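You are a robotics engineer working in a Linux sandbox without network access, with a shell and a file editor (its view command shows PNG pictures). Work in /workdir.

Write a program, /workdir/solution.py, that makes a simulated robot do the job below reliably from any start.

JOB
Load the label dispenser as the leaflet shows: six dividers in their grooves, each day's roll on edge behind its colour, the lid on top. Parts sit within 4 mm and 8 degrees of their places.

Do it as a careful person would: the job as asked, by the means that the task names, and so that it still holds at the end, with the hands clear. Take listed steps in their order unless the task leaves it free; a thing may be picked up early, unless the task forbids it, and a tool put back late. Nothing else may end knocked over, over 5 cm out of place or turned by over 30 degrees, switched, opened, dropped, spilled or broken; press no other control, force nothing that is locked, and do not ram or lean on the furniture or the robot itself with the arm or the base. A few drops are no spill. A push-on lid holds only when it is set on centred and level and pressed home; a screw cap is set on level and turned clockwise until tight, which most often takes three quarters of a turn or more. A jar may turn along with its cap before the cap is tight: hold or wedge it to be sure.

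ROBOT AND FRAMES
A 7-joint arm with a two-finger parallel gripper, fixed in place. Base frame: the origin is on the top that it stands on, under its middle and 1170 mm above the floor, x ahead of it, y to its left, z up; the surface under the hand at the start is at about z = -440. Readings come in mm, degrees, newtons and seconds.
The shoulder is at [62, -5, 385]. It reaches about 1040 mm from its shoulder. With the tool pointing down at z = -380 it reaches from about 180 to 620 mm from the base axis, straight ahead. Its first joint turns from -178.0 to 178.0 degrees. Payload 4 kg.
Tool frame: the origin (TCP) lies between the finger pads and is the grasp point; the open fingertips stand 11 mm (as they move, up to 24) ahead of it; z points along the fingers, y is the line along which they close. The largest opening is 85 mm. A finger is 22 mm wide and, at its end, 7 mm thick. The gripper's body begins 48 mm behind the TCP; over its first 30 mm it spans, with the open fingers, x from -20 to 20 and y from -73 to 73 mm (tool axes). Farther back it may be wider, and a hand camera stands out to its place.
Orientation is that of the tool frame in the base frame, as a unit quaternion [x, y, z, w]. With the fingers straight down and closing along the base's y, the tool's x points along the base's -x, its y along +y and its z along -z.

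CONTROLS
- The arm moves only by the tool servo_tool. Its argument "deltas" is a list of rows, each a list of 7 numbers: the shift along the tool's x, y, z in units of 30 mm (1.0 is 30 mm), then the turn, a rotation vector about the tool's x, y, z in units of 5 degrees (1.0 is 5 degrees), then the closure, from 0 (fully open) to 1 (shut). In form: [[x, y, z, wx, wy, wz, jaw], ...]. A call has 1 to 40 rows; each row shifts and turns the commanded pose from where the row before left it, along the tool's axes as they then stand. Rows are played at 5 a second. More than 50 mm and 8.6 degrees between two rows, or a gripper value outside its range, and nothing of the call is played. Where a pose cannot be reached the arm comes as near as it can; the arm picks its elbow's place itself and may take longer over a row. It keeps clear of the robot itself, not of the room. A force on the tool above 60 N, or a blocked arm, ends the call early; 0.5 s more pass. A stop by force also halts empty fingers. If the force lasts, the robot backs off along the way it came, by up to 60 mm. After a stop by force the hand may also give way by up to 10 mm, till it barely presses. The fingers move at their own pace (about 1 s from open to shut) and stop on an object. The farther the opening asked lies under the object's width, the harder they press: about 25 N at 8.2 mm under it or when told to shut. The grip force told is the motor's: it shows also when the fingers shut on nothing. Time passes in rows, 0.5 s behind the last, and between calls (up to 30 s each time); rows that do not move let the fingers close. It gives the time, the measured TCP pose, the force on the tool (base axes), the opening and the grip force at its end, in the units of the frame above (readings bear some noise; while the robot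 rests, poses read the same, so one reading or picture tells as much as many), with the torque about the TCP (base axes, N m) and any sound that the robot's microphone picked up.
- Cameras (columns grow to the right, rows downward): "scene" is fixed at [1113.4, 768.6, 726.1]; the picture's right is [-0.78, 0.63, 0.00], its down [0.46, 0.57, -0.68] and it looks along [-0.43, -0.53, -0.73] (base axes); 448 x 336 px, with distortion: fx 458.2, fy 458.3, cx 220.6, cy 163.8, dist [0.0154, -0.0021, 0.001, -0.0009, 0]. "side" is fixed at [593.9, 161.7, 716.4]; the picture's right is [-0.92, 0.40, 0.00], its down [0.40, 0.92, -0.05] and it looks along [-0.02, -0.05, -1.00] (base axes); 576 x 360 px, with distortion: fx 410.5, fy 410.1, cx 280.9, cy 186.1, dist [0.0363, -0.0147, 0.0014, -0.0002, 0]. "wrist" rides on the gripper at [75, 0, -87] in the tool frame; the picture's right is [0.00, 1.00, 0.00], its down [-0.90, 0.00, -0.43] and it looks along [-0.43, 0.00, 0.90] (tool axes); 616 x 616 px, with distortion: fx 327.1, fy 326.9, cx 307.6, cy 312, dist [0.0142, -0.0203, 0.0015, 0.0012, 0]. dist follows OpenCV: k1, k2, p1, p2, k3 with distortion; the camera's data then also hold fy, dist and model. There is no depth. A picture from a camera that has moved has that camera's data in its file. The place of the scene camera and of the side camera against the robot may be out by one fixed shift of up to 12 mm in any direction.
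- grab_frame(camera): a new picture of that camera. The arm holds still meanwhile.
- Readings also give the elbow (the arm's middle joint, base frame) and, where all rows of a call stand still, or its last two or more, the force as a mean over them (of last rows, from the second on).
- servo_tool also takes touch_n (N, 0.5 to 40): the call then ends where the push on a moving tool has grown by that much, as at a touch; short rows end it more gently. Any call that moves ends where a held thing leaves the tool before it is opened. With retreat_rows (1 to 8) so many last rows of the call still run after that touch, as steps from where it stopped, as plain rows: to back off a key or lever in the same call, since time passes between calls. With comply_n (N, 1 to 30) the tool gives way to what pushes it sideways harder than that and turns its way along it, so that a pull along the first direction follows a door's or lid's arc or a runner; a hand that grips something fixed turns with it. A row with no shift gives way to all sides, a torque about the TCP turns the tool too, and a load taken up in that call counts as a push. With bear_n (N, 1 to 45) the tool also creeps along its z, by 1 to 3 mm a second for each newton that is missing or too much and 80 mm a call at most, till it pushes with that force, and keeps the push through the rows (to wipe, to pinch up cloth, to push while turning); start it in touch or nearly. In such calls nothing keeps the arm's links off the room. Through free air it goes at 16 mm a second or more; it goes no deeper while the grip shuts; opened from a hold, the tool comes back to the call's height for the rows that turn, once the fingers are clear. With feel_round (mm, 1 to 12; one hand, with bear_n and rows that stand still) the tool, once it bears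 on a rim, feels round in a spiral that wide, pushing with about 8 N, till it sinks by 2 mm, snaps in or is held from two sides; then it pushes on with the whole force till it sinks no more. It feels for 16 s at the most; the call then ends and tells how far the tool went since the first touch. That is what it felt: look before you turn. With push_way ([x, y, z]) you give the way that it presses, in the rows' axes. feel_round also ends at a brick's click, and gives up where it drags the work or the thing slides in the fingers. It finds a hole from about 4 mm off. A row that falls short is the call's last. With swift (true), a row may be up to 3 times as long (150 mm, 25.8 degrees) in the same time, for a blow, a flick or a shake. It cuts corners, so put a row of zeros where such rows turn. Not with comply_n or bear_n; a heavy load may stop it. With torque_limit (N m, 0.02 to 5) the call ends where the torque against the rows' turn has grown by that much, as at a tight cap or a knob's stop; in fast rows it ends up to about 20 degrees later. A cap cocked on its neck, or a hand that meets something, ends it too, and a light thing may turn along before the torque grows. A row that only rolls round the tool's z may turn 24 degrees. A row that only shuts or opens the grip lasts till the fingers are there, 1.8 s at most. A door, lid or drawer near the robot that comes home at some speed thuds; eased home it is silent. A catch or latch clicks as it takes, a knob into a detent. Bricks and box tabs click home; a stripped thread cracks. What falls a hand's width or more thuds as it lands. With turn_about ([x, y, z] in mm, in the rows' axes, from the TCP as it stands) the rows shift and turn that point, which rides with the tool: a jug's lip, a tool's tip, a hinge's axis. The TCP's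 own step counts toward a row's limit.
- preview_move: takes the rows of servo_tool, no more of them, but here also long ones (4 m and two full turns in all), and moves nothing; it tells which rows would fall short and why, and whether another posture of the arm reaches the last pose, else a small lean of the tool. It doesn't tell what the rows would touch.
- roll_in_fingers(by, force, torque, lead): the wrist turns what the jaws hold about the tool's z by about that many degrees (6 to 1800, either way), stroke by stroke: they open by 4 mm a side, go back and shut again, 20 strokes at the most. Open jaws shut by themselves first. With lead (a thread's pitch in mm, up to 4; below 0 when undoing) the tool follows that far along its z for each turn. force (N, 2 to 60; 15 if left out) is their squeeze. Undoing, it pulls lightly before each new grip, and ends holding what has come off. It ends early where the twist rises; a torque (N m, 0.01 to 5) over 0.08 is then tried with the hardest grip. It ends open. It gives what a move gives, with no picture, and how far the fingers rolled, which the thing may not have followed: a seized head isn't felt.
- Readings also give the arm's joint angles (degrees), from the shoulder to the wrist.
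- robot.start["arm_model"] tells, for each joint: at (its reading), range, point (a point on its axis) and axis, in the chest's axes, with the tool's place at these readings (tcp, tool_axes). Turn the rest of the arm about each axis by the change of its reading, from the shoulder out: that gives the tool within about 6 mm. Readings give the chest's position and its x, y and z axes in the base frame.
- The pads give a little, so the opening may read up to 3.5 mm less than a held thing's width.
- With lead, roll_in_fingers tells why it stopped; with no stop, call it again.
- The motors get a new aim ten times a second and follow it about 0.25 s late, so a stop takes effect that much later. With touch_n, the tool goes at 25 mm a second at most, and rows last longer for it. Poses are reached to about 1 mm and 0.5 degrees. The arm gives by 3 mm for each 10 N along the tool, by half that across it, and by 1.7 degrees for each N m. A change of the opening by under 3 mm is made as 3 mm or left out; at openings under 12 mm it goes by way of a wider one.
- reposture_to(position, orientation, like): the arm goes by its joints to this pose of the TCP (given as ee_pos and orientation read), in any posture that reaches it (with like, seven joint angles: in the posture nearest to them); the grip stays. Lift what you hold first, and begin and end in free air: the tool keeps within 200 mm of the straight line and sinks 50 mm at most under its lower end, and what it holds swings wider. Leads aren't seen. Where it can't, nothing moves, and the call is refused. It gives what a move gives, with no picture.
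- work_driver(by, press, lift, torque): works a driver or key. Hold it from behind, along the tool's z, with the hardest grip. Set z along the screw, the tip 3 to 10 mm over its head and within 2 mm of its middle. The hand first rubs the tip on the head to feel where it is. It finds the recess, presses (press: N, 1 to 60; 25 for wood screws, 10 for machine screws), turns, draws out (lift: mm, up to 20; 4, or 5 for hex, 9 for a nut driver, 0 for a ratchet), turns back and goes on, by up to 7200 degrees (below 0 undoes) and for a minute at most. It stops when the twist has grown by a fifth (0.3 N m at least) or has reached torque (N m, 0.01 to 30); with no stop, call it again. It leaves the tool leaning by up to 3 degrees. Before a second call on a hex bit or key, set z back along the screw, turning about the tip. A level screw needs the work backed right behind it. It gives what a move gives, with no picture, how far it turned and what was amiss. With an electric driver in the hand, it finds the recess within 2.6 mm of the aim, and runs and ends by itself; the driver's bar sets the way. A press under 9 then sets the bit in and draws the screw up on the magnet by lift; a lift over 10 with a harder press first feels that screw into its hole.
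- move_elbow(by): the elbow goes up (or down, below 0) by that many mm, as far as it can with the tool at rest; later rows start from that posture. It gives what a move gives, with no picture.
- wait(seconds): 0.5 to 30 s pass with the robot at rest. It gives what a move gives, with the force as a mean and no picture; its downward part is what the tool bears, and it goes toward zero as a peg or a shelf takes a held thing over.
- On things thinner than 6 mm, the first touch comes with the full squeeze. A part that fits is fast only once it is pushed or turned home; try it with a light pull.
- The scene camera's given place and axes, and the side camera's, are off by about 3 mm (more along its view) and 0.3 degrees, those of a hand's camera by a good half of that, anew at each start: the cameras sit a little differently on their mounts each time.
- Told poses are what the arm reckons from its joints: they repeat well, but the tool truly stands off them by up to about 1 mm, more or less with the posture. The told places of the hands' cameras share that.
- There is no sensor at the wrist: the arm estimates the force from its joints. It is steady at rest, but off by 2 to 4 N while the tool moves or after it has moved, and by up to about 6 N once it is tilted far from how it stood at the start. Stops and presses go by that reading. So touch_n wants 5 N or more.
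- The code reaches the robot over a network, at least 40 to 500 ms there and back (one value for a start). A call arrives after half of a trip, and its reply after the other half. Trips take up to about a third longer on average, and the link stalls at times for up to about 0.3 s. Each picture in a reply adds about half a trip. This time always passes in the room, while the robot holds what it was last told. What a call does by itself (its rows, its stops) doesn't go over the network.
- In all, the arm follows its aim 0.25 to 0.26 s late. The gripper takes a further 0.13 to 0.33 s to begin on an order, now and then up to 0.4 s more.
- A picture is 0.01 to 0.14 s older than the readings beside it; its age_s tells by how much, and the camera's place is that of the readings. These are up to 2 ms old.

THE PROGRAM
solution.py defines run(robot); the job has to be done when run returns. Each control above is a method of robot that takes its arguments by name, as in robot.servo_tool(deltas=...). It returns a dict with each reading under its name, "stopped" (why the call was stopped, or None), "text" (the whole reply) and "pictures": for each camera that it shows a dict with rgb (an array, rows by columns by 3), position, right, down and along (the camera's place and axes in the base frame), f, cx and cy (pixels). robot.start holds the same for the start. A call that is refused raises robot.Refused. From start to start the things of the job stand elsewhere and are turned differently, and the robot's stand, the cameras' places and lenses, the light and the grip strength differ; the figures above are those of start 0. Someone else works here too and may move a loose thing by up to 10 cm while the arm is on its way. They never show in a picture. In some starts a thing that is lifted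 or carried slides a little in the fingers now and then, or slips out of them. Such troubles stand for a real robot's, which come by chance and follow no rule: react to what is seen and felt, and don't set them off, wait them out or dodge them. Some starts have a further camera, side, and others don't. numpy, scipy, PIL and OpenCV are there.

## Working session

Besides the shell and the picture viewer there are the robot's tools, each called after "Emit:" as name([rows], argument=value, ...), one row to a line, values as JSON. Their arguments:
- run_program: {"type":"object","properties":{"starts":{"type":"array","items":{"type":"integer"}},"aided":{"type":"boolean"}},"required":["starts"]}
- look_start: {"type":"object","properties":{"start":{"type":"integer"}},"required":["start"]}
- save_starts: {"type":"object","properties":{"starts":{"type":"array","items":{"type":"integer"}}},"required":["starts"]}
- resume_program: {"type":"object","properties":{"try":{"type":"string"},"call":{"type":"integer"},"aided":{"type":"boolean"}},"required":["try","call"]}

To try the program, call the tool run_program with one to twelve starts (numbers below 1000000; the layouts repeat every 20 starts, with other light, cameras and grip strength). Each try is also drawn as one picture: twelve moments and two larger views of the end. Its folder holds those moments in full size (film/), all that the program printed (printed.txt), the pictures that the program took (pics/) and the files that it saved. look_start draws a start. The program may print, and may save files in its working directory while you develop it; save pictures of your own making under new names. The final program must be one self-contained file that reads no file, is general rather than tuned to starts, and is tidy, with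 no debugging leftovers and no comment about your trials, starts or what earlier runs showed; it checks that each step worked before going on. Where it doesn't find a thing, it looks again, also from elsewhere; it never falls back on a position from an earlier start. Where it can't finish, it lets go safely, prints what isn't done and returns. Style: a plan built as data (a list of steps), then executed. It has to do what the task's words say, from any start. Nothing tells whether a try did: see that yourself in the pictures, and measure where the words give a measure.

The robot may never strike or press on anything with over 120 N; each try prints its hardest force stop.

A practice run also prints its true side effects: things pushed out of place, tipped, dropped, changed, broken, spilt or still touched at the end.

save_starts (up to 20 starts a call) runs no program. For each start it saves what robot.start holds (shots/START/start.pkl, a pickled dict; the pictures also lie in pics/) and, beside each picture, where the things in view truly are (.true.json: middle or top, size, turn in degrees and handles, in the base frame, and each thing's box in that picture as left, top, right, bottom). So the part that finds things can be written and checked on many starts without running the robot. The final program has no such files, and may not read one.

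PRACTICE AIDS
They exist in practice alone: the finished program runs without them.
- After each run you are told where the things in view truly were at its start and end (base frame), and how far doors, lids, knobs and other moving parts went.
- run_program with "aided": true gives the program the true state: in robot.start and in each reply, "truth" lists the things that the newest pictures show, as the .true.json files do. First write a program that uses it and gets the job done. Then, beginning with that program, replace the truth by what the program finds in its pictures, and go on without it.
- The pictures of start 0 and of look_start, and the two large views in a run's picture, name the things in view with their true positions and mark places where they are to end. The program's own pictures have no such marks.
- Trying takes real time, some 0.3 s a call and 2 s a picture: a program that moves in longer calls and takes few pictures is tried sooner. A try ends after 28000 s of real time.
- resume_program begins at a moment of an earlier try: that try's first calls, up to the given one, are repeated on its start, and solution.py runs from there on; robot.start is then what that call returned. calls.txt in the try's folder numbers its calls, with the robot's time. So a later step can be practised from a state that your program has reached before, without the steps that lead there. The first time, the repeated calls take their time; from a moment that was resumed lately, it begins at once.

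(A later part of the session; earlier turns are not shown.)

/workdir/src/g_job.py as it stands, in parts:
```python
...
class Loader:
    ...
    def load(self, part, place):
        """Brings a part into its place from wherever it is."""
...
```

```bash
cd /workdir && sed -n 1400,1470p solution.py && sed -n 1690,2035p solution.py
```

```text
    take: np.ndarray
    hold: np.ndarray
    width: float
    opening: float
    cost: float
    give: float = 0.0
    shifts: bool = False


def pinch(tips, heading, lean, width):
    return tool_pose(tips, heading, lean) @ pose_of(-fingertip(width) * Z)


def divider_grips():
    """By its faces. To reach far, the hand goes off the middle and leans a little out of the divider's plane."""
    for heading, lean, aside, height, tilt in itertools.product(
            (-90, 90), range(-30, 31, 3), (-18, -9, 0, 9, 18), (3, 11), (-20, -14, *range(-8, 9, 2), 14, 20)):
        tips = np.array([0, aside, height])
        hold = pinch(tips, heading, lean * X, 3)
        cost = abs(lean) + 1.5 * abs(aside) + 2 * height + 6 * abs(tilt)
        yield Grip(turned(hold, tilt * Y, tips), hold, 3, max(20, 1.6 * abs(tilt)), cost, shifts=abs(tilt) > 8)


def roll_grips():
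    """Across its round side, so that the fingers fit between the dividers."""
    for heading, lean, spin in itertools.product((0, 180), range(-24, 25, 2), range(-20, 21, 5)):
        hold = pose_of(turn=lean * X) @ pinch(-9 * Z, heading, 0 * X, 55)
        yield Grip(pose_of(turn=spin * X) @ hold, hold, 55, 72, abs(lean) + 2 * abs(spin))


def lid_grips():
    """By the sides of its handle, or else by the handle's ends."""
    for heading, lean in itertools.product((0, 90, 180, 270), range(-24, 25, 3)):
        width = 60 if heading % 180 else 14
        hold = pinch((18 + abs(lean) / 6) * Z, heading, lean * level(heading + 90), width)
        yield Grip(hold, hold, width, width + 17, abs(lean) + width / 2)


def other_divider_grips():
    """By its faces from any side, or across two edges with the fingers' leading corners just past it.

    Fingertips that stand square on it and barely pass it hold poorly.
    """
    for heading, lean, y, z in itertools.product((-90, 90), range(0, 360, 15), (-26, -13, 0, 13, 26), (-19, 0, 19)):
        hold = pinch((0, y, z), heading, lean * X, 3)
        depth = -apply(inverse(hold), DIVIDER.points[::4])[:, 2].min() + fingertip(3)
        yield Grip(hold, hold, 3, 13, abs(depth - 28) / 2, 10)
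    for (closing, along, width), side, angle, place, (past, cost) in itertools.product(
            [(Y, Z, DIVIDER_WIDTH), (Z, Y, DIVIDER_HEIGHT)], (-1, 1), range(0, 360, 15), (-15, 0, 15),
            [(1.4, 12), (6, 4), (11, 0)]):
        cosine, sine = level(angle)[:2].round(6)
        ahead, normal = cosine * X + sine * along, np.copysign(X, cosine)
        axes = np.column_stack([np.cross(side * closing, ahead), side * closing, ahead])
        corner = 11 * np.sign(axes[:, 0] @ normal) * axes[:, 0]
        hold = pose_of(place * along + past * normal - corner - fingertip(width) * ahead, axes)
        loose = past < 2 and sine == 0
        yield Grip(hold, hold, width, width + 10, 8 + cost + 70 * loose + abs(place) / 5, past - 1)


def other_roll_grips():
    """Across its round side from any angle, or by its faces."""
    for heading, lean, past, spin in itertools.product((0, 180), range(-90, 91, 15), (0, 4, 9), range(0, 360, 15)):
        hold = pose_of(turn=lean * Y) @ pinch(-past * Z, heading, 0 * X, 55)
        yield Grip(pose_of(turn=spin * X) @ hold, hold, 55, 66, 2 * (9 - past), 10)
    for heading, lean, past, spin in itertools.product((-90, 90), (-25, 0, 25), (-8, 4), range(0, 360, 15)):
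        hold = pose_of(turn=lean * X) @ pinch(-past * Z, heading, 0 * X, ROLL_WIDTH)
        yield Grip(pose_of(turn=spin * X) @ hold, hold, ROLL_WIDTH, 36, 10 - past, 8)


@dataclass
class Kind:
        part, presses, options = self.part, [], []
        points = apply(part.pose, part.shape.points * (1, 0.75, 0.75))
        points = points[~hidden(points + Z, part.position + 900 * Z, [(part.pose, part.shape.solids)])]
        for point, heading in itertools.product(points[::len(points) // 12 + 1], range(0, 360, 45)):
            tool = self.arm.reachable(pinch(point + 2 * Z, heading, 0 * X, 0), fingertip(0))
            on_part = inverse(part.pose) @ tool
            press = Grip(on_part, on_part, 0, 0, (point[2] - points[:, 2].min()) / 2)
            presses.append((press.cost + self.exact_strain(tool, press) + self.missed(tool), press))
        for shift in (length * level(way) for length in (18, 40, 80, 150) for way in range(0, 360, 20)):
            pose = shifted(part.pose, shift)
            onward = cheapest(((cost + self.exact_strain(pose @ press.take, press), press)
                               for cost, press in cheapest(presses)), 3)
            if onward and self.can_slide(shift):
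                merely_nearer = 600 + np.linalg.norm(pose[:3, 3] - self.arm.shoulder)
                then = min([merely_nearer] + [way[0] for way in self.ways_from(pose)])
                options.append((onward[0][0] + then + np.linalg.norm(shift) / 4, onward[0][1], shift))
        if not options:
            raise Trouble(f"the hand cannot get at the {part.name}")
        return cheapest(options)[0][1:]


# ---------------------------------------------------------------------------- handling

NUDGES = sorted(itertools.product((0, 0.9, -0.9, 1.8, -1.8), (0, 1.1, -1.1, 2.2, -2.2, 3.3, -3.3)),
                key=lambda nudge: np.hypot(2.6 * nudge[0], nudge[1]))[:23]
TOUCH, CARRY_HEIGHT, MOST_REGRIPS = 7.0, 96.0, 7


def sits(pose, goal):
    distance, angle = apart(pose, goal)
    return distance < 3.5 and angle < 6


class Loader:
    """Takes parts and sets them into the dispenser."""

    def __init__(self, arm, bench):
        self.arm, self.bench = arm, bench
        self.part, self.grip, self.held, self.origin = None, None, None, None

    def follow(self, thing, view):
        """Makes sure that a thing stands where it stood. If it has been moved, learns where to and starts anew."""
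        found = self.bench.track(thing, view)
        distance, angle = apart(thing.pose, found.pose)
        if found.merit < FOUND:
            self.bench.overviews = []
            if self.part is not None:
                self.put_back()
            self.bench.find(thing, self.bench.dispenser.position)
            raise Trouble(f"the {thing.name} had to be looked for")
        thing.move_to(found.pose)
        if distance > 12 or angle > 6:
            raise Trouble(f"the {thing.name} has been moved")

    def approach(self, part, grip):
        """Goes to a part, and makes sure from afar and from near that it stands where it stood."""
        arm, bench, holder = self.arm, self.bench, self.bench.holder_of(part) or part
        aside = part.pose[:3, 0] * np.sign(part.pose[:3, 0] @ (bench.dispenser.position - part.position))
        arm.opening = grip.opening
        bench.travel(bench.above(shifted(part.pose @ grip.take, 50 * aside)))
        views = [arm.view()]
        self.follow(holder, views[0])
        arm.move(arm.reachable(shifted(backed_off(part, grip), 25 * aside)))
        views.append(arm.view())
        self.follow(holder, views[1])
        found = fit(part.shape, part.pose, views, (1.5, 1.5, 0.4, 0.3, 0.3, 1.5), bench.bodies(part))
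        if found.merit < 0.8 * FOUND:
            part.astray = True
            raise Trouble(f"the {part.name} is not where it was")
        part.pose = found.pose
        arm.move(backed_off(part, grip))

    def take(self, planner, grip):
        arm, bench, part = self.arm, self.bench, planner.part
        if part.astray:
            part.misses.append((part.pose, part.pose @ grip.take))
            arm.opening = grip.opening
            bench.travel(backed_off(part, grip))
        else:
            self.approach(part, grip)
        start, tool, part.astray = arm.aim, part.pose @ grip.take, True
        short = arm.feel(tool, 8)
        if grip.width > 55 and planner.gap(tool, grip.width, grip.width) < 1.5:
            advance = fingertip(grip.width) - fingertip(grip.opening)
            arm.feel(tool @ pose_of((advance + 3) * Z), 6, 2)
            arm.move(arm.aim @ pose_of((1 - advance) * Z))
        if short > 4:
            arm.move(start, stride=12)
            raise Trouble(f"the fingers met something above the {part.name}")
        arm.grip(max(0, grip.width - 10))
        if not max(1, grip.width - 4) < arm.width < grip.width + 2:
            arm.grip(grip.opening)
            arm.move(start, stride=12)
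            raise Trouble(f"the fingers missed the {part.name}")
        arm.opening, holder = 0, bench.holder_of(part)
        if holder:
            holder.contents.remove(part)
        self.part, self.grip, self.held, self.origin, part.misses = part, grip, inverse(grip.hold), arm.aim, []
        arm.move(shifted(arm.aim, 22 * Z), stride=8)

    def still_held(self):
        return self.part is not None and self.arm.width > max(1, self.grip.width - 5)

    def look_in_hand(self):
        """A picture in which the held part is measured anew, since it may have slid."""
        part, view = self.part, self.arm.view()
        if not self.still_held():
            raise Trouble(f"the {part.name} has slipped out of the fingers")
        taken = inverse(self.grip.hold)
        if part.shape is DIVIDER:
            measured = divider_in_hand(view, taken)
        else:
            spread = KINDS[part.shape].in_hand_spread
            fits = [fit(part.shape, view.tool @ taken @ pose_of(-drop * Z), [view], spread) for drop in (0, 6)]
            found = max(fits, key=lambda found: found.merit)
            measured = inverse(view.tool) @ found.pose if found.merit > 0.8 * FOUND else self.held
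        distance, angle = apart(self.held, measured)
        if distance > 2.3 or angle > 2:
            self.held = measured
        part.pose = view.tool @ self.held
        return view

    def carry_height(self, *poses):
        """How high the tool has to be, turned as in these poses, for the held part to pass over everything."""
        points = apply(self.held, self.part.shape.points)
        return CARRY_HEIGHT + max(pose[2, 3] - apply(pose, points)[:, 2].min() for pose in poses)

    def carry(self, goal):
        self.bench.travel(goal, self.carry_height(self.arm.aim, goal, tool_pose(0 * X, 0)))

    def sighting_pose(self, pose):
        """A pose above the given one from which the held part hides little of the dispenser."""
        if self.part.shape is not LID:
            return self.bench.above(pose, self.carry_height(pose))
        across = self.bench.dispenser.pose[:3, 1]
        return self.bench.above(shifted(pose, (150 if abs(pose[:3, 1] @ across) > 0.7 else 100) * across), 240)

    def set_in(self, place):
        """Lowers the held part into its place by touch, and lets go once it is all the way down."""
        arm, bench, part, kind = self.arm, self.bench, self.part, KINDS[self.part.shape]
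        dispenser = bench.dispenser

        def tool_at(x, y, z):
            return dispenser.pose @ pose_of((x, y, z)) @ place @ inverse(self.held)

        self.carry(self.sighting_pose(tool_at(0, 0, 0)))
        view = self.look_in_hand()
        known = dispenser.pose
        self.follow(dispenser, view)
        self.refine_dispenser(view)
        if part.shape is LID and apart(known, dispenser.pose)[0] < 4:
            dispenser.move_to(known)
        self.carry(bench.above(tool_at(0, 0, 0), self.carry_height(tool_at(0, 0, 0))))
        for x, y in NUDGES:
            arm.move(tool_at(x, y, kind.entry + 20))
            view = self.look_in_hand()
            if part.shape is not LID:
                self.follow(dispenser, view)
                self.refine_dispenser(view)
            arm.move(tool_at(x, y, kind.entry + 12))
            short = arm.feel(tool_at(x, y, -2), TOUCH) - 2
            if short < kind.slack:
                part.pose = dispenser.pose @ place
                dispenser.contents.append(part)
                return self.let_go(min(self.grip.width + kind.release, FULL_OPENING), 42)
            arm.move(shifted(arm.aim, 10 * Z), stride=8)
        self.put_back()
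        raise Trouble(f"the {part.name} does not go in")

    def refine_dispenser(self, view):
        dispenser = self.bench.dispenser
        found = fit(DISPENSER, dispenser.pose, [view], (1, 1, 0.3, 0.05, 0.05, 0.5), self.bench.bodies(dispenser))
        if found.merit > 0.8 * FOUND:
            dispenser.move_to(found.pose)

    def let_go(self, opening, retreat):
        self.arm.grip(opening)
        self.part = None
        self.arm.move(self.arm.aim @ pose_of(-retreat * Z), stride=12)

    def set_down(self, tool):
        """Lowers the held part by touch to where the tool is at about this pose, and lets go."""
        self.arm.move(shifted(tool, 14 * Z), stride=12)
        self.arm.feel(shifted(tool, -4 * Z), 5, 2)
        self.part.pose = self.arm.pose @ self.held
        self.let_go(self.grip.opening, 55)

    def put_back(self):
        """Returns the held part to where it was taken."""
        tool = self.origin @ inverse(self.grip.hold) @ inverse(self.held)
        self.carry(shifted(tool, 45 * Z))
        self.set_down(tool)

    def drag(self, part, press, shift):
        """Drags a part along under the shut fingertips."""
        arm, tool = self.arm, part.pose @ press.take
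        part.misses.append((part.pose, tool))
        arm.opening = 0
        self.bench.travel(shifted(tool, 25 * Z))
        short = arm.feel(shifted(tool, -8 * Z), 5, 3)
        if short < 16:
            arm.play(arm.route(arm.aim, [shifted(arm.aim, shift)], 4, False), bear_n=5)
            arm.aim, part.pose = arm.pose, shifted(part.pose, shift)
        arm.move(shifted(arm.aim, 25 * Z), stride=12)

    def rearrange(self, planner):
        """Brings a part that lies badly into a better pose."""
        arm, part, way = self.arm, planner.part, planner.transfer()
        if way is None:
            return self.drag(part, *planner.drag())
        grip, station = way
        self.take(planner, grip)
        self.carry(shifted(station @ grip.hold, 40 * Z))
        view = arm.view()
        found = fit(part.shape, view.tool @ self.held, [view], SKETCHES[part.shape].spread)
        if found.merit > FOUND and grip.width > 3:
            self.held = inverse(view.tool) @ found.pose
        self.set_down(station @ inverse(self.held))

    def check(self, part, place):
        """Looks whether a part that has been let go sits in its place."""
        arm, bench, views = self.arm, self.bench, []
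        above = bench.above(arm.aim, 240 if part.shape is LID else CLEAR_HEIGHT)
        for aside in (45, -45):
            bench.travel(arm.reachable(shifted(above, aside * bench.dispenser.pose[:3, 0])))
            views.append(arm.view())
            if part.shape is not LID:
                self.follow(bench.dispenser, views[-1])
                self.refine_dispenser(views[-1])
            goal = bench.dispenser.pose @ place
            spread = (1.2, 2, 2, 0 if part.shape is ROLL else 2, 1.5, 1)
            fits = [fit(part.shape, shifted(goal, high * Z), views, spread, bench.bodies(part)) for high in (0, 9, 18)]
            found = max(fits, key=lambda found: found.merit - 0.01 * apart(found.pose, goal)[0])
            if found.merit > 0.8 * FOUND and sits(found.pose, goal):
                return
        raise Trouble(f"the {part.name} does not sit in its place")

    def load(self, part, place):
        """Brings a part into its place from wherever it is."""
        bench, remap = self.bench, True
        if self.part is not None and self.arm.spare(bench.dispenser.pose @ place @ inverse(self.held)) < 0:
            self.put_back()
        for _ in range(MOST_REGRIPS):
            if self.part is not None:
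                self.set_in(place)
                return self.check(part, place)
            if part.astray:
                bench.locate(part, remap)
                if sits(part.pose, bench.dispenser.pose @ place):
                    return bench.dispenser.contents.append(part)
            planner = Planner(self.arm, bench, part, bench.dispenser.pose @ place)
            grip = planner.loading_grip()
            if grip:
                self.take(planner, grip)
            elif part.astray:
                self.rearrange(planner)
                remap = False
            else:
                part.astray = True
        raise Trouble(f"the {part.name} is not to be gripped as it has to be")

    def load_divider(self, k):
        self.load(self.bench.dividers[k], pose_of((PITCH * (k - 2.5), 0, FLOOR + DIVIDER_HEIGHT / 2)))

    def load_roll(self, k):
        self.load(self.bench.rolls[k], pose_of((PITCH * (k - 3), 0, FLOOR + ROLL_RADIUS)))

    def load_lid(self):
        self.load(self.bench.lid, pose_of((END_TOP - LID_SKIRT) * Z))

    def recover(self):
        """After trouble: notes a part that has slipped, puts back one that is not held for loading, and rises."""
        if self.part is not None and not self.still_held():
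            self.part.pose, self.part = self.arm.pose @ self.held, None
        elif self.part is not None and not any(self.grip is grip for grip in KINDS[self.part.shape].grips):
            self.put_back()
        self.stand_clear()

    def stand_clear(self):
        if self.bench.table is not None and self.arm.aim[2, 3] < self.bench.table + CLEAR_HEIGHT:
            self.arm.move(self.bench.above(self.arm.aim), stride=16)

    def withdraw(self):
        """Gives up: returns what is held, or else lowers it where it is, and takes the hand clear."""
        def lower():
            self.arm.feel(self.bench.above(self.arm.aim, 20), TOUCH)
            self.let_go(self.grip.opening, 55)

        for way in (self.put_back, lower):
            with contextlib.suppress(Trouble, self.arm.robot.Refused):
                if self.still_held():
                    way()
        with contextlib.suppress(Trouble, self.arm.robot.Refused):
            self.stand_clear()


# ---------------------------------------------------------------------------- the plan

ATTEMPTS = 10


@dataclass
class Step:
    title: str
    action: callable
    arguments: tuple = ()


def make_plan(bench, loader):
    return [
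        Step("find the dispenser", bench.find_dispenser),
        Step("read the colour strip", bench.read_strip),
        Step("find the rolls", bench.find_rolls),
        Step("find the lid", bench.find_lid),
        Step("find the dividers", bench.find_dividers),
        *(Step(f"stand divider {k + 1} in its groove", loader.load_divider, (k,)) for k in range(6)),
        *(Step(f"stand the {day} roll in its bay", loader.load_roll, (k,)) for k, day in enumerate(DAYS)),
        Step("put the lid on", loader.load_lid),
        Step("take the hand clear", loader.stand_clear),
    ]


def execute(step, loader, robot):
    """Tries a step until it has worked. Returns whether it has."""
    for attempt in range(ATTEMPTS):
        try:
            if attempt:
                loader.recover()
            step.action(*step.arguments)
            return True
        except (Trouble, ValueError, robot.Refused) as trouble:
            print(f"Trying to {step.title}: {trouble}")
    return False


def run(robot):
    arm = Arm(robot)
    bench = Bench(arm)
    loader = Loader(arm, bench)
    plan = make_plan(bench, loader)
    for number, step in enumerate(plan):
        if not execute(step, loader, robot):
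            loader.withdraw()
            print("Not done: " + "; ".join(left.title for left in plan[number:]) + ".")
            return
    print("The dispenser is loaded and its lid is on.")
```

```bash
cd /workdir && cat show.py && cat lg.py && cat build.sh && ls src && cat src/z_dev.py && wc -l runs/028_*/calls.txt runs/027_*/calls.txt
```

```text
from dv import *
import sys
d=glob.glob('runs/'+sys.argv[1].replace('/','_start'))[0]
L=load(d); V=views_of(L)
lo,hi=int(sys.argv[2]),int(sys.argv[3]); cols=int(sys.argv[4]) if len(sys.argv)>4 else 4; sc=float(sys.argv[5]) if len(sys.argv)>5 else .5
ims=[]
for n,v in V.items():
    if lo<=n<=hi:
        nxt=[e[2] for e in L if e[0]=='note' and e[2][0]=='located' and n<=e[1]<=n+6]
        items=[]
        if nxt:
            nm=nxt[0][1]; items=[(DIVIDER if nm=='divider' else LID if nm=='lid' else ROLL,nxt[0][2])]
        ims.append(label(draw(v,items,1),str(n)))
montage(ims,cols,'v/a.png',sc)
from dv import *
import sys
def fmt(a):
    if isinstance(a,tuple) and a and isinstance(a[0],str) and a[0]=='fit': return f"<{a[2]:.2f} n{a[3]} {np.r_[a[1][:3,3],bearing(a[1][:3,0])].round(1).tolist()}>"
    if isinstance(a,np.ndarray) and a.shape==(4,4): return str(p6(a).round(1).tolist())
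    if isinstance(a,np.ndarray): return str(a.round(0).astype(int).tolist())
    if isinstance(a,(list,tuple)): return '['+' '.join(fmt(x) for x in a)+']'
    if isinstance(a,(float,np.floating)): return f'{a:.2f}'
    return str(a)
def raw(d): return pickle.load(open(d+'/log.pkl','rb'))
def show(d,lo=0,hi=9999,keys=None):
    for e in raw(d):
        if not lo<=e[1]<=hi: continue
        if e[0]=='note':
            if keys is None or e[2][0] in keys: print(e[1],*[fmt(a) for a in e[2]])
        elif e[0]=='preview_move':
            if 'short' in e[3]['text']: print(e[1],'PREVIEW',e[3]['text'][:200])
        elif e[0]!='start' and e[0]!='grab_frame' and ((e[3].get('stopped') and 'as much as' not in e[3]['stopped']) or 'sound' in e[3]['text'] or 'out of reach' in e[3]['text']):
            print(e[1],'>>',e[3].get('stopped'),[l[:160] for l in e[3]['text'].split('\n') if 'reach' in l or 'sound' in l])
if __name__=='__main__':
    d=glob.glob('runs/'+sys.argv[1].replace('/','_start'))[0]
    show(d,int(sys.argv[2]),int(sys.argv[3]),sys.argv[4].split(',') if len(sys.argv)>4 else None)
#!/bin/bash
# build.sh dev | final
cd /workdir
if [ "$1" = final ]; then python - <<'P'
import glob,re
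t="\n\n".join(open(f).read().strip("\n")+"\n" for f in sorted(glob.glob('src/[a-y]_*.py')))
t="".join(l for l in t.splitlines(True) if not re.match(r'\s*note\(',l))
open('solution.py','w').write(t)
P
else python - <<'P'
import glob
open('solution.py','w').write("\n\n".join(open(f).read().strip("\n")+"\n" for f in sorted(glob.glob('src/[a-z]_*.py'))))
P
fi
python -c "import solution" && wc -l solution.py
a_base.py
b_shapes.py
c_view.py
c_z_held.py
c_zz_find.py
c_zzz_fallen.py
d_arm.py
e_bench.py
f_grips.py
g_job.py
z_dev.py
import pickle as _pickle, time as _time, traceback as _tb
_LOG = []
_ROBOT = [None]


def note(*args):
    _LOG.append(("note", _ROBOT[0].n, [("fit", a.pose, a.support, a.count) if isinstance(a, Fit) else a for a in args]))


def _pack(pictures):
    return {c: {**p, "rgb": cv2.imencode(".png", np.asarray(p["rgb"]))[1]} for c, p in (pictures or {}).items()}


_DROPS = 0
_WHEN = (8, 28)
_CAP = 500
_POOL = range(6)
_LAST = None
_TEST = {}
_execute, _make_plan = execute, make_plan


def make_plan(bench, loader):
    return _make_plan(bench, loader)[:_LAST]


def execute(step, loader, robot):
    _TEST["limit"] = robot.n + _CAP
    return _execute(step, loader, robot)


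_init = Loader.__init__


def _loader_init(self, arm, bench):
    _init(self, arm, bench)
    rnd = np.random.default_rng(int(np.asarray(arm.robot.start["pictures"]["wrist"]["rgb"]).sum()))
    _TEST.update(loader=self, rnd=rnd, victims=set(rnd.choice(_POOL, _DROPS, replace=False)))


Loader.__init__ = _loader_init


def _maybe_drop(kw):
    loader, rnd = _TEST["loader"], _TEST["rnd"]
    rows, bench = kw["deltas"], loader.bench
    if loader.part is None or len(kw) > 1:
        return False
    index = (bench.dividers + bench.rolls + [bench.lid]).index(loader.part)
    if index not in _TEST["victims"]:
        return False
    k = _TEST.setdefault(index, int(rnd.integers(*_WHEN)))
    _TEST[index] -= len(rows)
    if k >= min(len(rows), 33):
        return False
    k = max(k, 0)
    _TEST["victims"].remove(index)
    jaw = min(1, 1 - (loader.grip.width + 7) / 85)
    kw["deltas"] = rows[:k] + [row[:6] + [jaw] for row in rows[k:k + 3]] + [[0] * 6 + [jaw]] * 2 + [[0] * 6 + [1]] * 2
    note("DROP", loader.part.name, k, len(rows))
    return True


class _Proxy:
    def __init__(self, robot):
        self._r, self.start, self.Refused, self.n = robot, robot.start, robot.Refused, 0

    def __getattr__(self, name):
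        def call(**kw):
            self.n += 1
            if self.n > _TEST.get("limit", 999):
                raise RuntimeError("call cap")
            dropped = name == "servo_tool" and _maybe_drop(kw)
            r = getattr(self._r, name)(**kw)
            if dropped:
                r = {**r, "stopped": "test drop"}
            _LOG.append((name, self.n, kw, {k: v for k, v in r.items() if k != "pictures"}, _pack(r.get("pictures"))))
            return r
        return call


_run = run


def run(robot):
    _ROBOT[0] = _Proxy(robot)
    _LOG.append(("start", 0, {}, {k: v for k, v in robot.start.items() if k != "pictures"}, _pack(robot.start.get("pictures"))))
    try:
        _run(_ROBOT[0])
    except Exception:
        print(_tb.format_exc()[-700:])
    finally:
        _pickle.dump(_LOG, open("log.pkl", "wb"))
   372 runs/028_start100/calls.txt
   356 runs/028_start101/calls.txt
   370 runs/028_start103/calls.txt
   491 runs/028_start104/calls.txt
   377 runs/028_start105/calls.txt
   394 runs/028_start106/calls.txt
   370 runs/028_start107/calls.txt
   374 runs/028_start108/calls.txt
   374 runs/028_start110/calls.txt
   384 runs/028_start111/calls.txt
   379 runs/028_start113/calls.txt
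   712 runs/028_start114/calls.txt
   362 runs/027_start102/calls.txt
   396 runs/027_start109/calls.txt
   390 runs/027_start112/calls.txt
   385 runs/027_start115/calls.txt
   356 runs/027_start116/calls.txt
   373 runs/027_start117/calls.txt
  7215 total
```

```bash
cd /workdir && python - <<'P'
import cv2, numpy as np
ids=[465,468,474,480,482,488,491,496,657,660,665,767]
ims=[]
for i in ids:
    im=cv2.imread(f'runs/028_start114/pics/{i:03d}_wrist.png')
    im=cv2.resize(im,(462,462),interpolation=cv2.INTER_AREA)
    cv2.putText(im,str(i),(8,24),0,0.8,(0,255,255),2)
    ims.append(im)
cv2.imwrite('v/a.png',np.vstack([np.hstack(ims[r*4:r*4+4]) for r in range(3)]))
P
cat runs/028_start114/pics/491_wrist.json; sed -n 195,215p solution.py; sed -n 1470,1500p solution.py; cat mg.py
```

```text
{"position": [576.3, 150.4, -222.6], "right": [0.9973, 0.073, 0.0005], "down": [0.0657, -0.9003, 0.4303], "along": [0.0319, -0.4291, -0.9027], "f": 327.1, "cx": 307.6, "cy": 312.0, "fy": 326.9, "dist": [0.0142, -0.0203, 0.0015, 0.0012, 0], "model": "radial", "age_s": 0.023}        edges += circle(side * 12.9, CORE_RADIUS, 1.5)
    normals = np.array([X] + [upright(a) for a in range(0, 180, 15)])
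    half = np.array([ROLL_WIDTH / 2 - 0.2] + [ROLL_RADIUS - 0.4] * 12)
    return make_shape(edges, [(normals, -half, half)], 4.0)


def lid_shape():
    """Its x is its length and its origin the middle of its lower rim."""
    edges = rectangle(0, 0, 118.3, 45.7, LID_TOP) + rectangle(0, 0, 118.5, 46, 0, 0.4)
    edges += rectangle(0, 0, 29.5, 6.2, HANDLE_TOP - 0.8) + rectangle(0, 0, 29.5, 7, LID_TOP + 1.2)
    return make_shape(edges, [block((-118.3, -45.7, 0), (118.3, 45.7, LID_TOP)),
                              block((-29.5, -6.2, 0), (29.5, 6.2, HANDLE_TOP - 0.8))], 4.0)


def holder_shape(half_x, half_y, slots, ribs):
    """A plate with ribs (y, half length, half width, top) at each slot. Its origin lies under its middle."""
    edges = rectangle(0, 0, half_x, half_y, PLATE, 2)
    for slot, (y, half_length, half_width, top) in itertools.product(slots, ribs):
        edges += rectangle(slot[0, 3], slot[1, 3] + y, half_length, half_width, top, 0.5)
    return make_shape(edges, [block((-half_x, -half_y, 0), (half_x, half_y, PLATE))])

class Kind:
    """How one kind of part is handled.

    rests: how it may be put down on the table, upright first, each with how far it may drop into that.
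    entry: how deep it sinks into its place. slack: how far short of that it counts as seated.
    release: by how much the fingers open to let go. in_hand_spread: how it may shift in them.
    """
    grips: list
    other_grips: list
    rests: list
    entry: float
    slack: float
    release: float
    in_hand_spread: tuple = None


LYING = [(np.eye(4), 0), (FLAT, 10), (inverse(FLAT), 10)]
KINDS = {
    DIVIDER: Kind(list(divider_grips()), list(other_divider_grips()),
                  LYING + [(pose_of(turn=turn * X), 0) for turn in (90, 180, 270)], RIM - FLOOR, 4, 12),
    ROLL: Kind(list(roll_grips()), list(other_roll_grips()), LYING, END_TOP - FLOOR, 12, 6, (1.5, 0.5, 3, 0, 1.5, 1)),
    LID: Kind(list(lid_grips()), [], LYING[:1], LID_SKIRT, 4, 20, (1.5, 1, 3, 1, 1.5, 0.7)),
}


def backed_off(part, grip):
    """The tool's pose from which it goes straight at a part."""
    points = apply(inverse(grip.take), part.shape.points)
    nearest = points[np.abs(points[:, :2]).max(1) < 40, 2].min()
    return part.pose @ grip.take @ pose_of((nearest - fingertip(grip.width) - 24) * Z)

from lg import *
for d in sorted(glob.glob('runs/'+sys.argv[1]+'*')):
    L=raw(d); N=[(e[1],e[2]) for e in L if e[0]=='note']
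    hops=[]; c=0
    for n,a in N:
        if a[0]=='seat':
            c+=1
            if a[3]<(12 if 'roll' in a[1] else 4): hops.append(c); c=0
    print(d[5:],'hops',hops)
    print('  seat short',[round(a[3],1) for n,a in N if a[0]=='seat' and a[3]<12])
    print('  check',[f'{a[2][2]:.2f}/{np.linalg.norm(a[3][:3,3]):.1f}' for n,a in N if a[0]=='check'])
    print('  slid',[(n,a[1][:3],p6(a[2]).round(0).astype(int).tolist()) for n,a in N if a[0]=='held' and np.abs(p6(a[2])).max()>.1][:6])
    print('  min part %.2f'%min(a[2][2] for n,a in N if a[0]=='part'),'min track %.2f'%min(max(a[2][2],a[3][2]) for n,a in N if a[0]=='track'),'find',[f'{a[2][2]:.2f}' for n,a in N if a[0] in('guess','find')],'strip',[round(float(a[2]),2) for n,a in N if a[0]=='strip'],'week',[round(float(a[1]),2) for n,a in N if a[0]=='week'])
```

View /workdir/v/a.png

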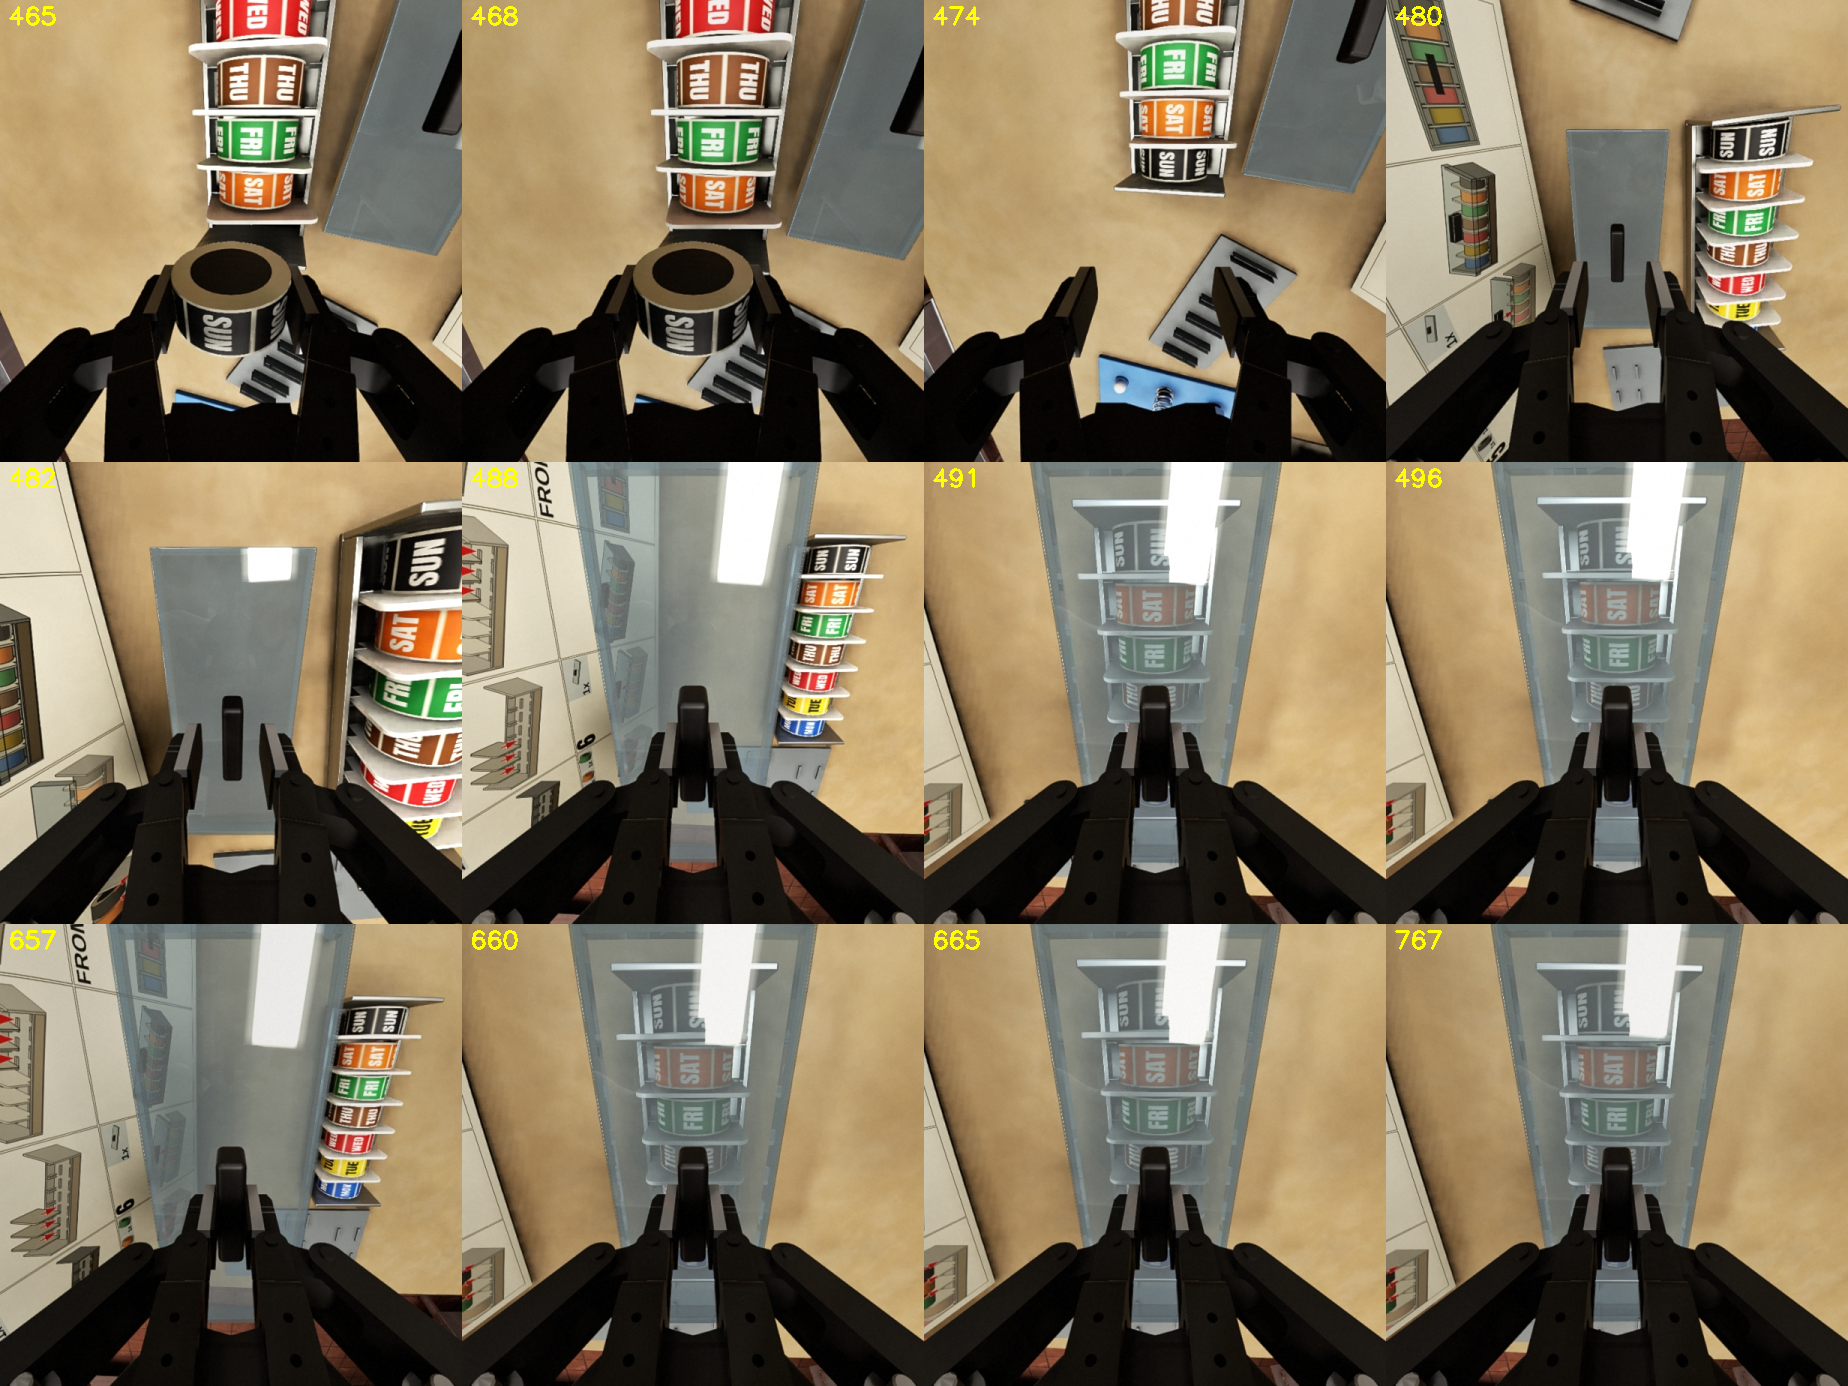

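```bash
cd /workdir && ./build.sh dev && python - <<'P'
import json,glob,numpy as np
for f in sorted(glob.glob('runs/028_start114/pics/*_wrist.json')):
    n=int(f.split('/')[-1][:3])
    if n>=488:
        j=json.load(open(f)); print(n,j['position'],j['right'])
P
grep -n "note(" src/g_job.py
```

```text
2159 solution.py
488 [427.6, 139.1, -113.6] [0.9977, 0.0674, -0.0006]
491 [576.3, 150.4, -222.6] [0.9973, 0.073, 0.0005]
496 [575.3, 149.5, -223.1] [0.9973, 0.073, -0.0024]
501 [577.0, 150.7, -223.3] [0.9973, 0.0735, 0.0009]
506 [574.2, 150.3, -222.5] [0.9972, 0.0736, -0.0028]
512 [579.0, 150.8, -223.6] [0.9975, 0.0699, -0.0052]
517 [576.7, 151.3, -222.4] [0.997, 0.0768, 0.0016]
522 [576.6, 148.1, -222.6] [0.9972, 0.074, -0.0009]
527 [575.3, 151.1, -223.4] [0.9974, 0.0716, 0.0016]
532 [578.4, 151.2, -222.5] [0.9975, 0.0702, -0.0048]
537 [575.0, 149.4, -223.4] [0.9971, 0.0754, 0.0057]
542 [577.8, 149.6, -223.5] [0.9973, 0.0724, 0.0002]
547 [574.8, 151.3, -222.9] [0.9971, 0.0749, -0.0018]
552 [578.1, 152.4, -223.5] [0.9973, 0.0745, -0.0028]
558 [574.5, 148.5, -221.7] [0.9974, 0.0712, 0.003]
563 [578.8, 150.6, -223.4] [0.9971, 0.0751, -0.0053]
568 [573.2, 149.7, -221.6] [0.9975, 0.0713, 0.0038]
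573 [580.9, 151.6, -223.4] [0.9978, 0.0651, -0.0053]
578 [573.6, 150.2, -222.6] [0.9974, 0.0716, 0.0016]
583 [579.7, 152.7, -222.8] [0.9974, 0.0716, -0.0011]
588 [573.6, 147.6, -221.9] [0.9975, 0.0698, 0.0046]
593 [579.3, 150.5, -223.7] [0.9969, 0.0784, 0.0003]
598 [576.6, 151.6, -222.0] [0.9976, 0.0693, -0.0017]
604 [577.0, 149.0, -222.5] [0.9973, 0.0746, -0.0039]
618 [657.3, 85.5, 77.8] [0.3962, -0.9182, 0.0006]
622 [604.7, 396.9, 77.6] [0.5848, -0.8112, -0.0012]
626 [693.8, -226.3, 78.0] [-0.3358, -0.942, 0.002]
630 [835.8, 110.7, 79.3] [0.3921, -0.9199, -0.0008]
635 [522.3, 71.1, 18.0] [0.1462, -0.9893, -0.0035]
639 [442.1, 201.1, -17.1] [0.4654, -0.8851, 0.0021]
643 [600.6, 83.8, -152.3] [0.1552, -0.9879, -0.0021]
647 [483.1, -75.3, -2.5] [-0.1826, -0.9832, -0.0036]
657 [427.0, 142.0, -114.8] [0.9982, 0.0598, 0.0019]
660 [575.7, 151.2, -221.7] [0.9981, 0.061, -0.0002]
665 [574.6, 150.9, -223.2] [0.9977, 0.0673, -0.0075]
670 [576.5, 151.2, -222.2] [0.998, 0.0624, -0.0024]
675 [572.6, 152.4, -223.0] [0.9974, 0.0718, -0.0016]
680 [577.6, 150.6, -222.4] [0.9978, 0.0649, -0.0062]
685 [575.8, 152.5, -223.0] [0.998, 0.0623, -0.0033]
690 [575.8, 150.9, -222.8] [0.998, 0.063, -0.0048]
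695 [573.7, 153.0, -223.2] [0.9979, 0.0659, 0.0015]
700 [576.4, 154.4, -223.1] [0.9979, 0.0648, -0.006]
706 [574.1, 151.6, -222.0] [0.998, 0.0636, -0.0]
711 [575.2, 151.3, -223.1] [0.9979, 0.0638, 0.0023]
716 [573.4, 152.2, -222.7] [0.9979, 0.0637, -0.0044]
721 [577.8, 154.9, -223.7] [0.9981, 0.061, -0.0057]
726 [573.4, 151.7, -222.4] [0.9975, 0.0698, -0.0027]
731 [577.1, 150.8, -223.1] [0.9977, 0.0665, -0.0035]
736 [572.3, 150.5, -222.6] [0.9977, 0.0667, -0.0002]
741 [579.2, 151.9, -222.9] [0.9984, 0.0561, -0.0055]
746 [571.5, 151.2, -222.0] [0.9976, 0.0683, 0.0059]
751 [578.4, 154.1, -222.8] [0.9979, 0.0639, -0.0071]
757 [572.0, 150.0, -222.3] [0.9979, 0.0639, -0.0013]
762 [579.1, 151.4, -223.1] [0.9977, 0.0664, -0.0065]
767 [574.2, 152.4, -221.8] [0.9979, 0.0645, 0.0019]
773 [572.0, 198.4, -115.3] [0.9976, 0.0681, 0.0013]
46:        note("part", part.name, found)
63:        note("down", short)
67:            note("ground", inverse(tool) @ arm.pose, advance)
73:        note("gripped", arm.width)
99:            note("hand fit", found)
105:        note("held", part.name, inverse(taken) @ self.held, part.pose, inverse(taken) @ measured)
147:            note("seat", part.name, (x, y), short, arm.state["wrist_force"])
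159:        note("refine", found)
172:        note("set down", inverse(tool) @ self.arm.pose)
189:        note("pressed", short)
205:        note("loose", found, grip.hold @ inverse(view.tool) @ found.pose)
224:            note("check", part.name, found, inverse(goal) @ found.pose)
317:        note("step", step.title)
325:            note("TROUBLE", str(trouble))
```

Emit:
run_program(starts=[114])

```text
start 114: the program ran to its end; ended at 888 s after 443 calls; force stops 0; side effects: none; picture: runs/029_start114/film.png
truly, at the start (base frame, mm): label dispenser middle [585.0, 74.0, -405.0], turned 94.0 degrees; divider middle [483.0, 258.0, -404.0], turned 70.0 degrees; divider middle [494.0, 289.0, -404.0], turned 70.0 degrees; divider middle [505.0, 320.0, -404.0], turned 70.0 degrees; divider middle [516.0, 351.0, -404.0], turned 70.0 degrees; divider middle [528.0, 382.0, -404.0], turned 70.0 degrees; divider middle [539.0, 413.0, -404.0], turned 70.0 degrees; monday label roll middle [554.0, -116.0, -406.0], turned 3.0 degrees; tuesday label roll middle [560.0, -228.0, -406.0], turned 3.0 degrees; wednesday label roll middle [467.0, -149.0, -406.0], turned 3.0 degrees; thursday label roll middle [646.0, -195.0, -406.0], turned 3.0 degrees; friday label roll middle [557.0, -172.0, -406.0], turned 3.0 degrees; saturday label roll middle [470.0, -205.0, -406.0], turned 3.0 degrees; sunday label roll middle [643.0, -139.0, -406.0], turned 3.0 degrees; dispenser lid middle [466.0, 63.0, -422.0], turned 87.0 degrees
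truly, at the end (base frame, mm): label dispenser middle [584.0, 75.0, -405.0], turned 94.0 degrees; divider middle [591.0, -5.0, -405.0], turned 94.0 degrees; divider middle [588.0, 27.0, -405.0], turned 94.0 degrees; divider middle [586.0, 59.0, -405.0], turned 94.0 degrees; divider middle [583.0, 91.0, -405.0], turned 94.0 degrees; divider middle [581.0, 123.0, -405.0], turned 94.0 degrees; divider middle [579.0, 155.0, -405.0], turned 94.0 degrees; monday label roll middle [591.0, -21.0, -407.0], turned 4.0 degrees; tuesday label roll middle [589.0, 11.0, -408.0], turned 4.0 degrees; wednesday label roll middle [587.0, 43.0, -407.0], turned -176.0 degrees; thursday label roll middle [584.0, 74.0, -407.0], turned -176.0 degrees; friday label roll middle [582.0, 107.0, -407.0], turned 4.0 degrees; saturday label roll middle [579.0, 138.0, -407.0], turned 4.0 degrees; sunday label roll middle [578.0, 169.0, -407.0], turned -176.0 degrees; dispenser lid middle [585.0, 75.0, -362.0], turned 94.0 degrees; leaflet middle [292.0, 72.0, -307.0], turned 90.0 degrees
Trying to stand the Thursday roll in its bay: the fingers met something above the Thursday roll
The dispenser is loaded and its lid is on.
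```

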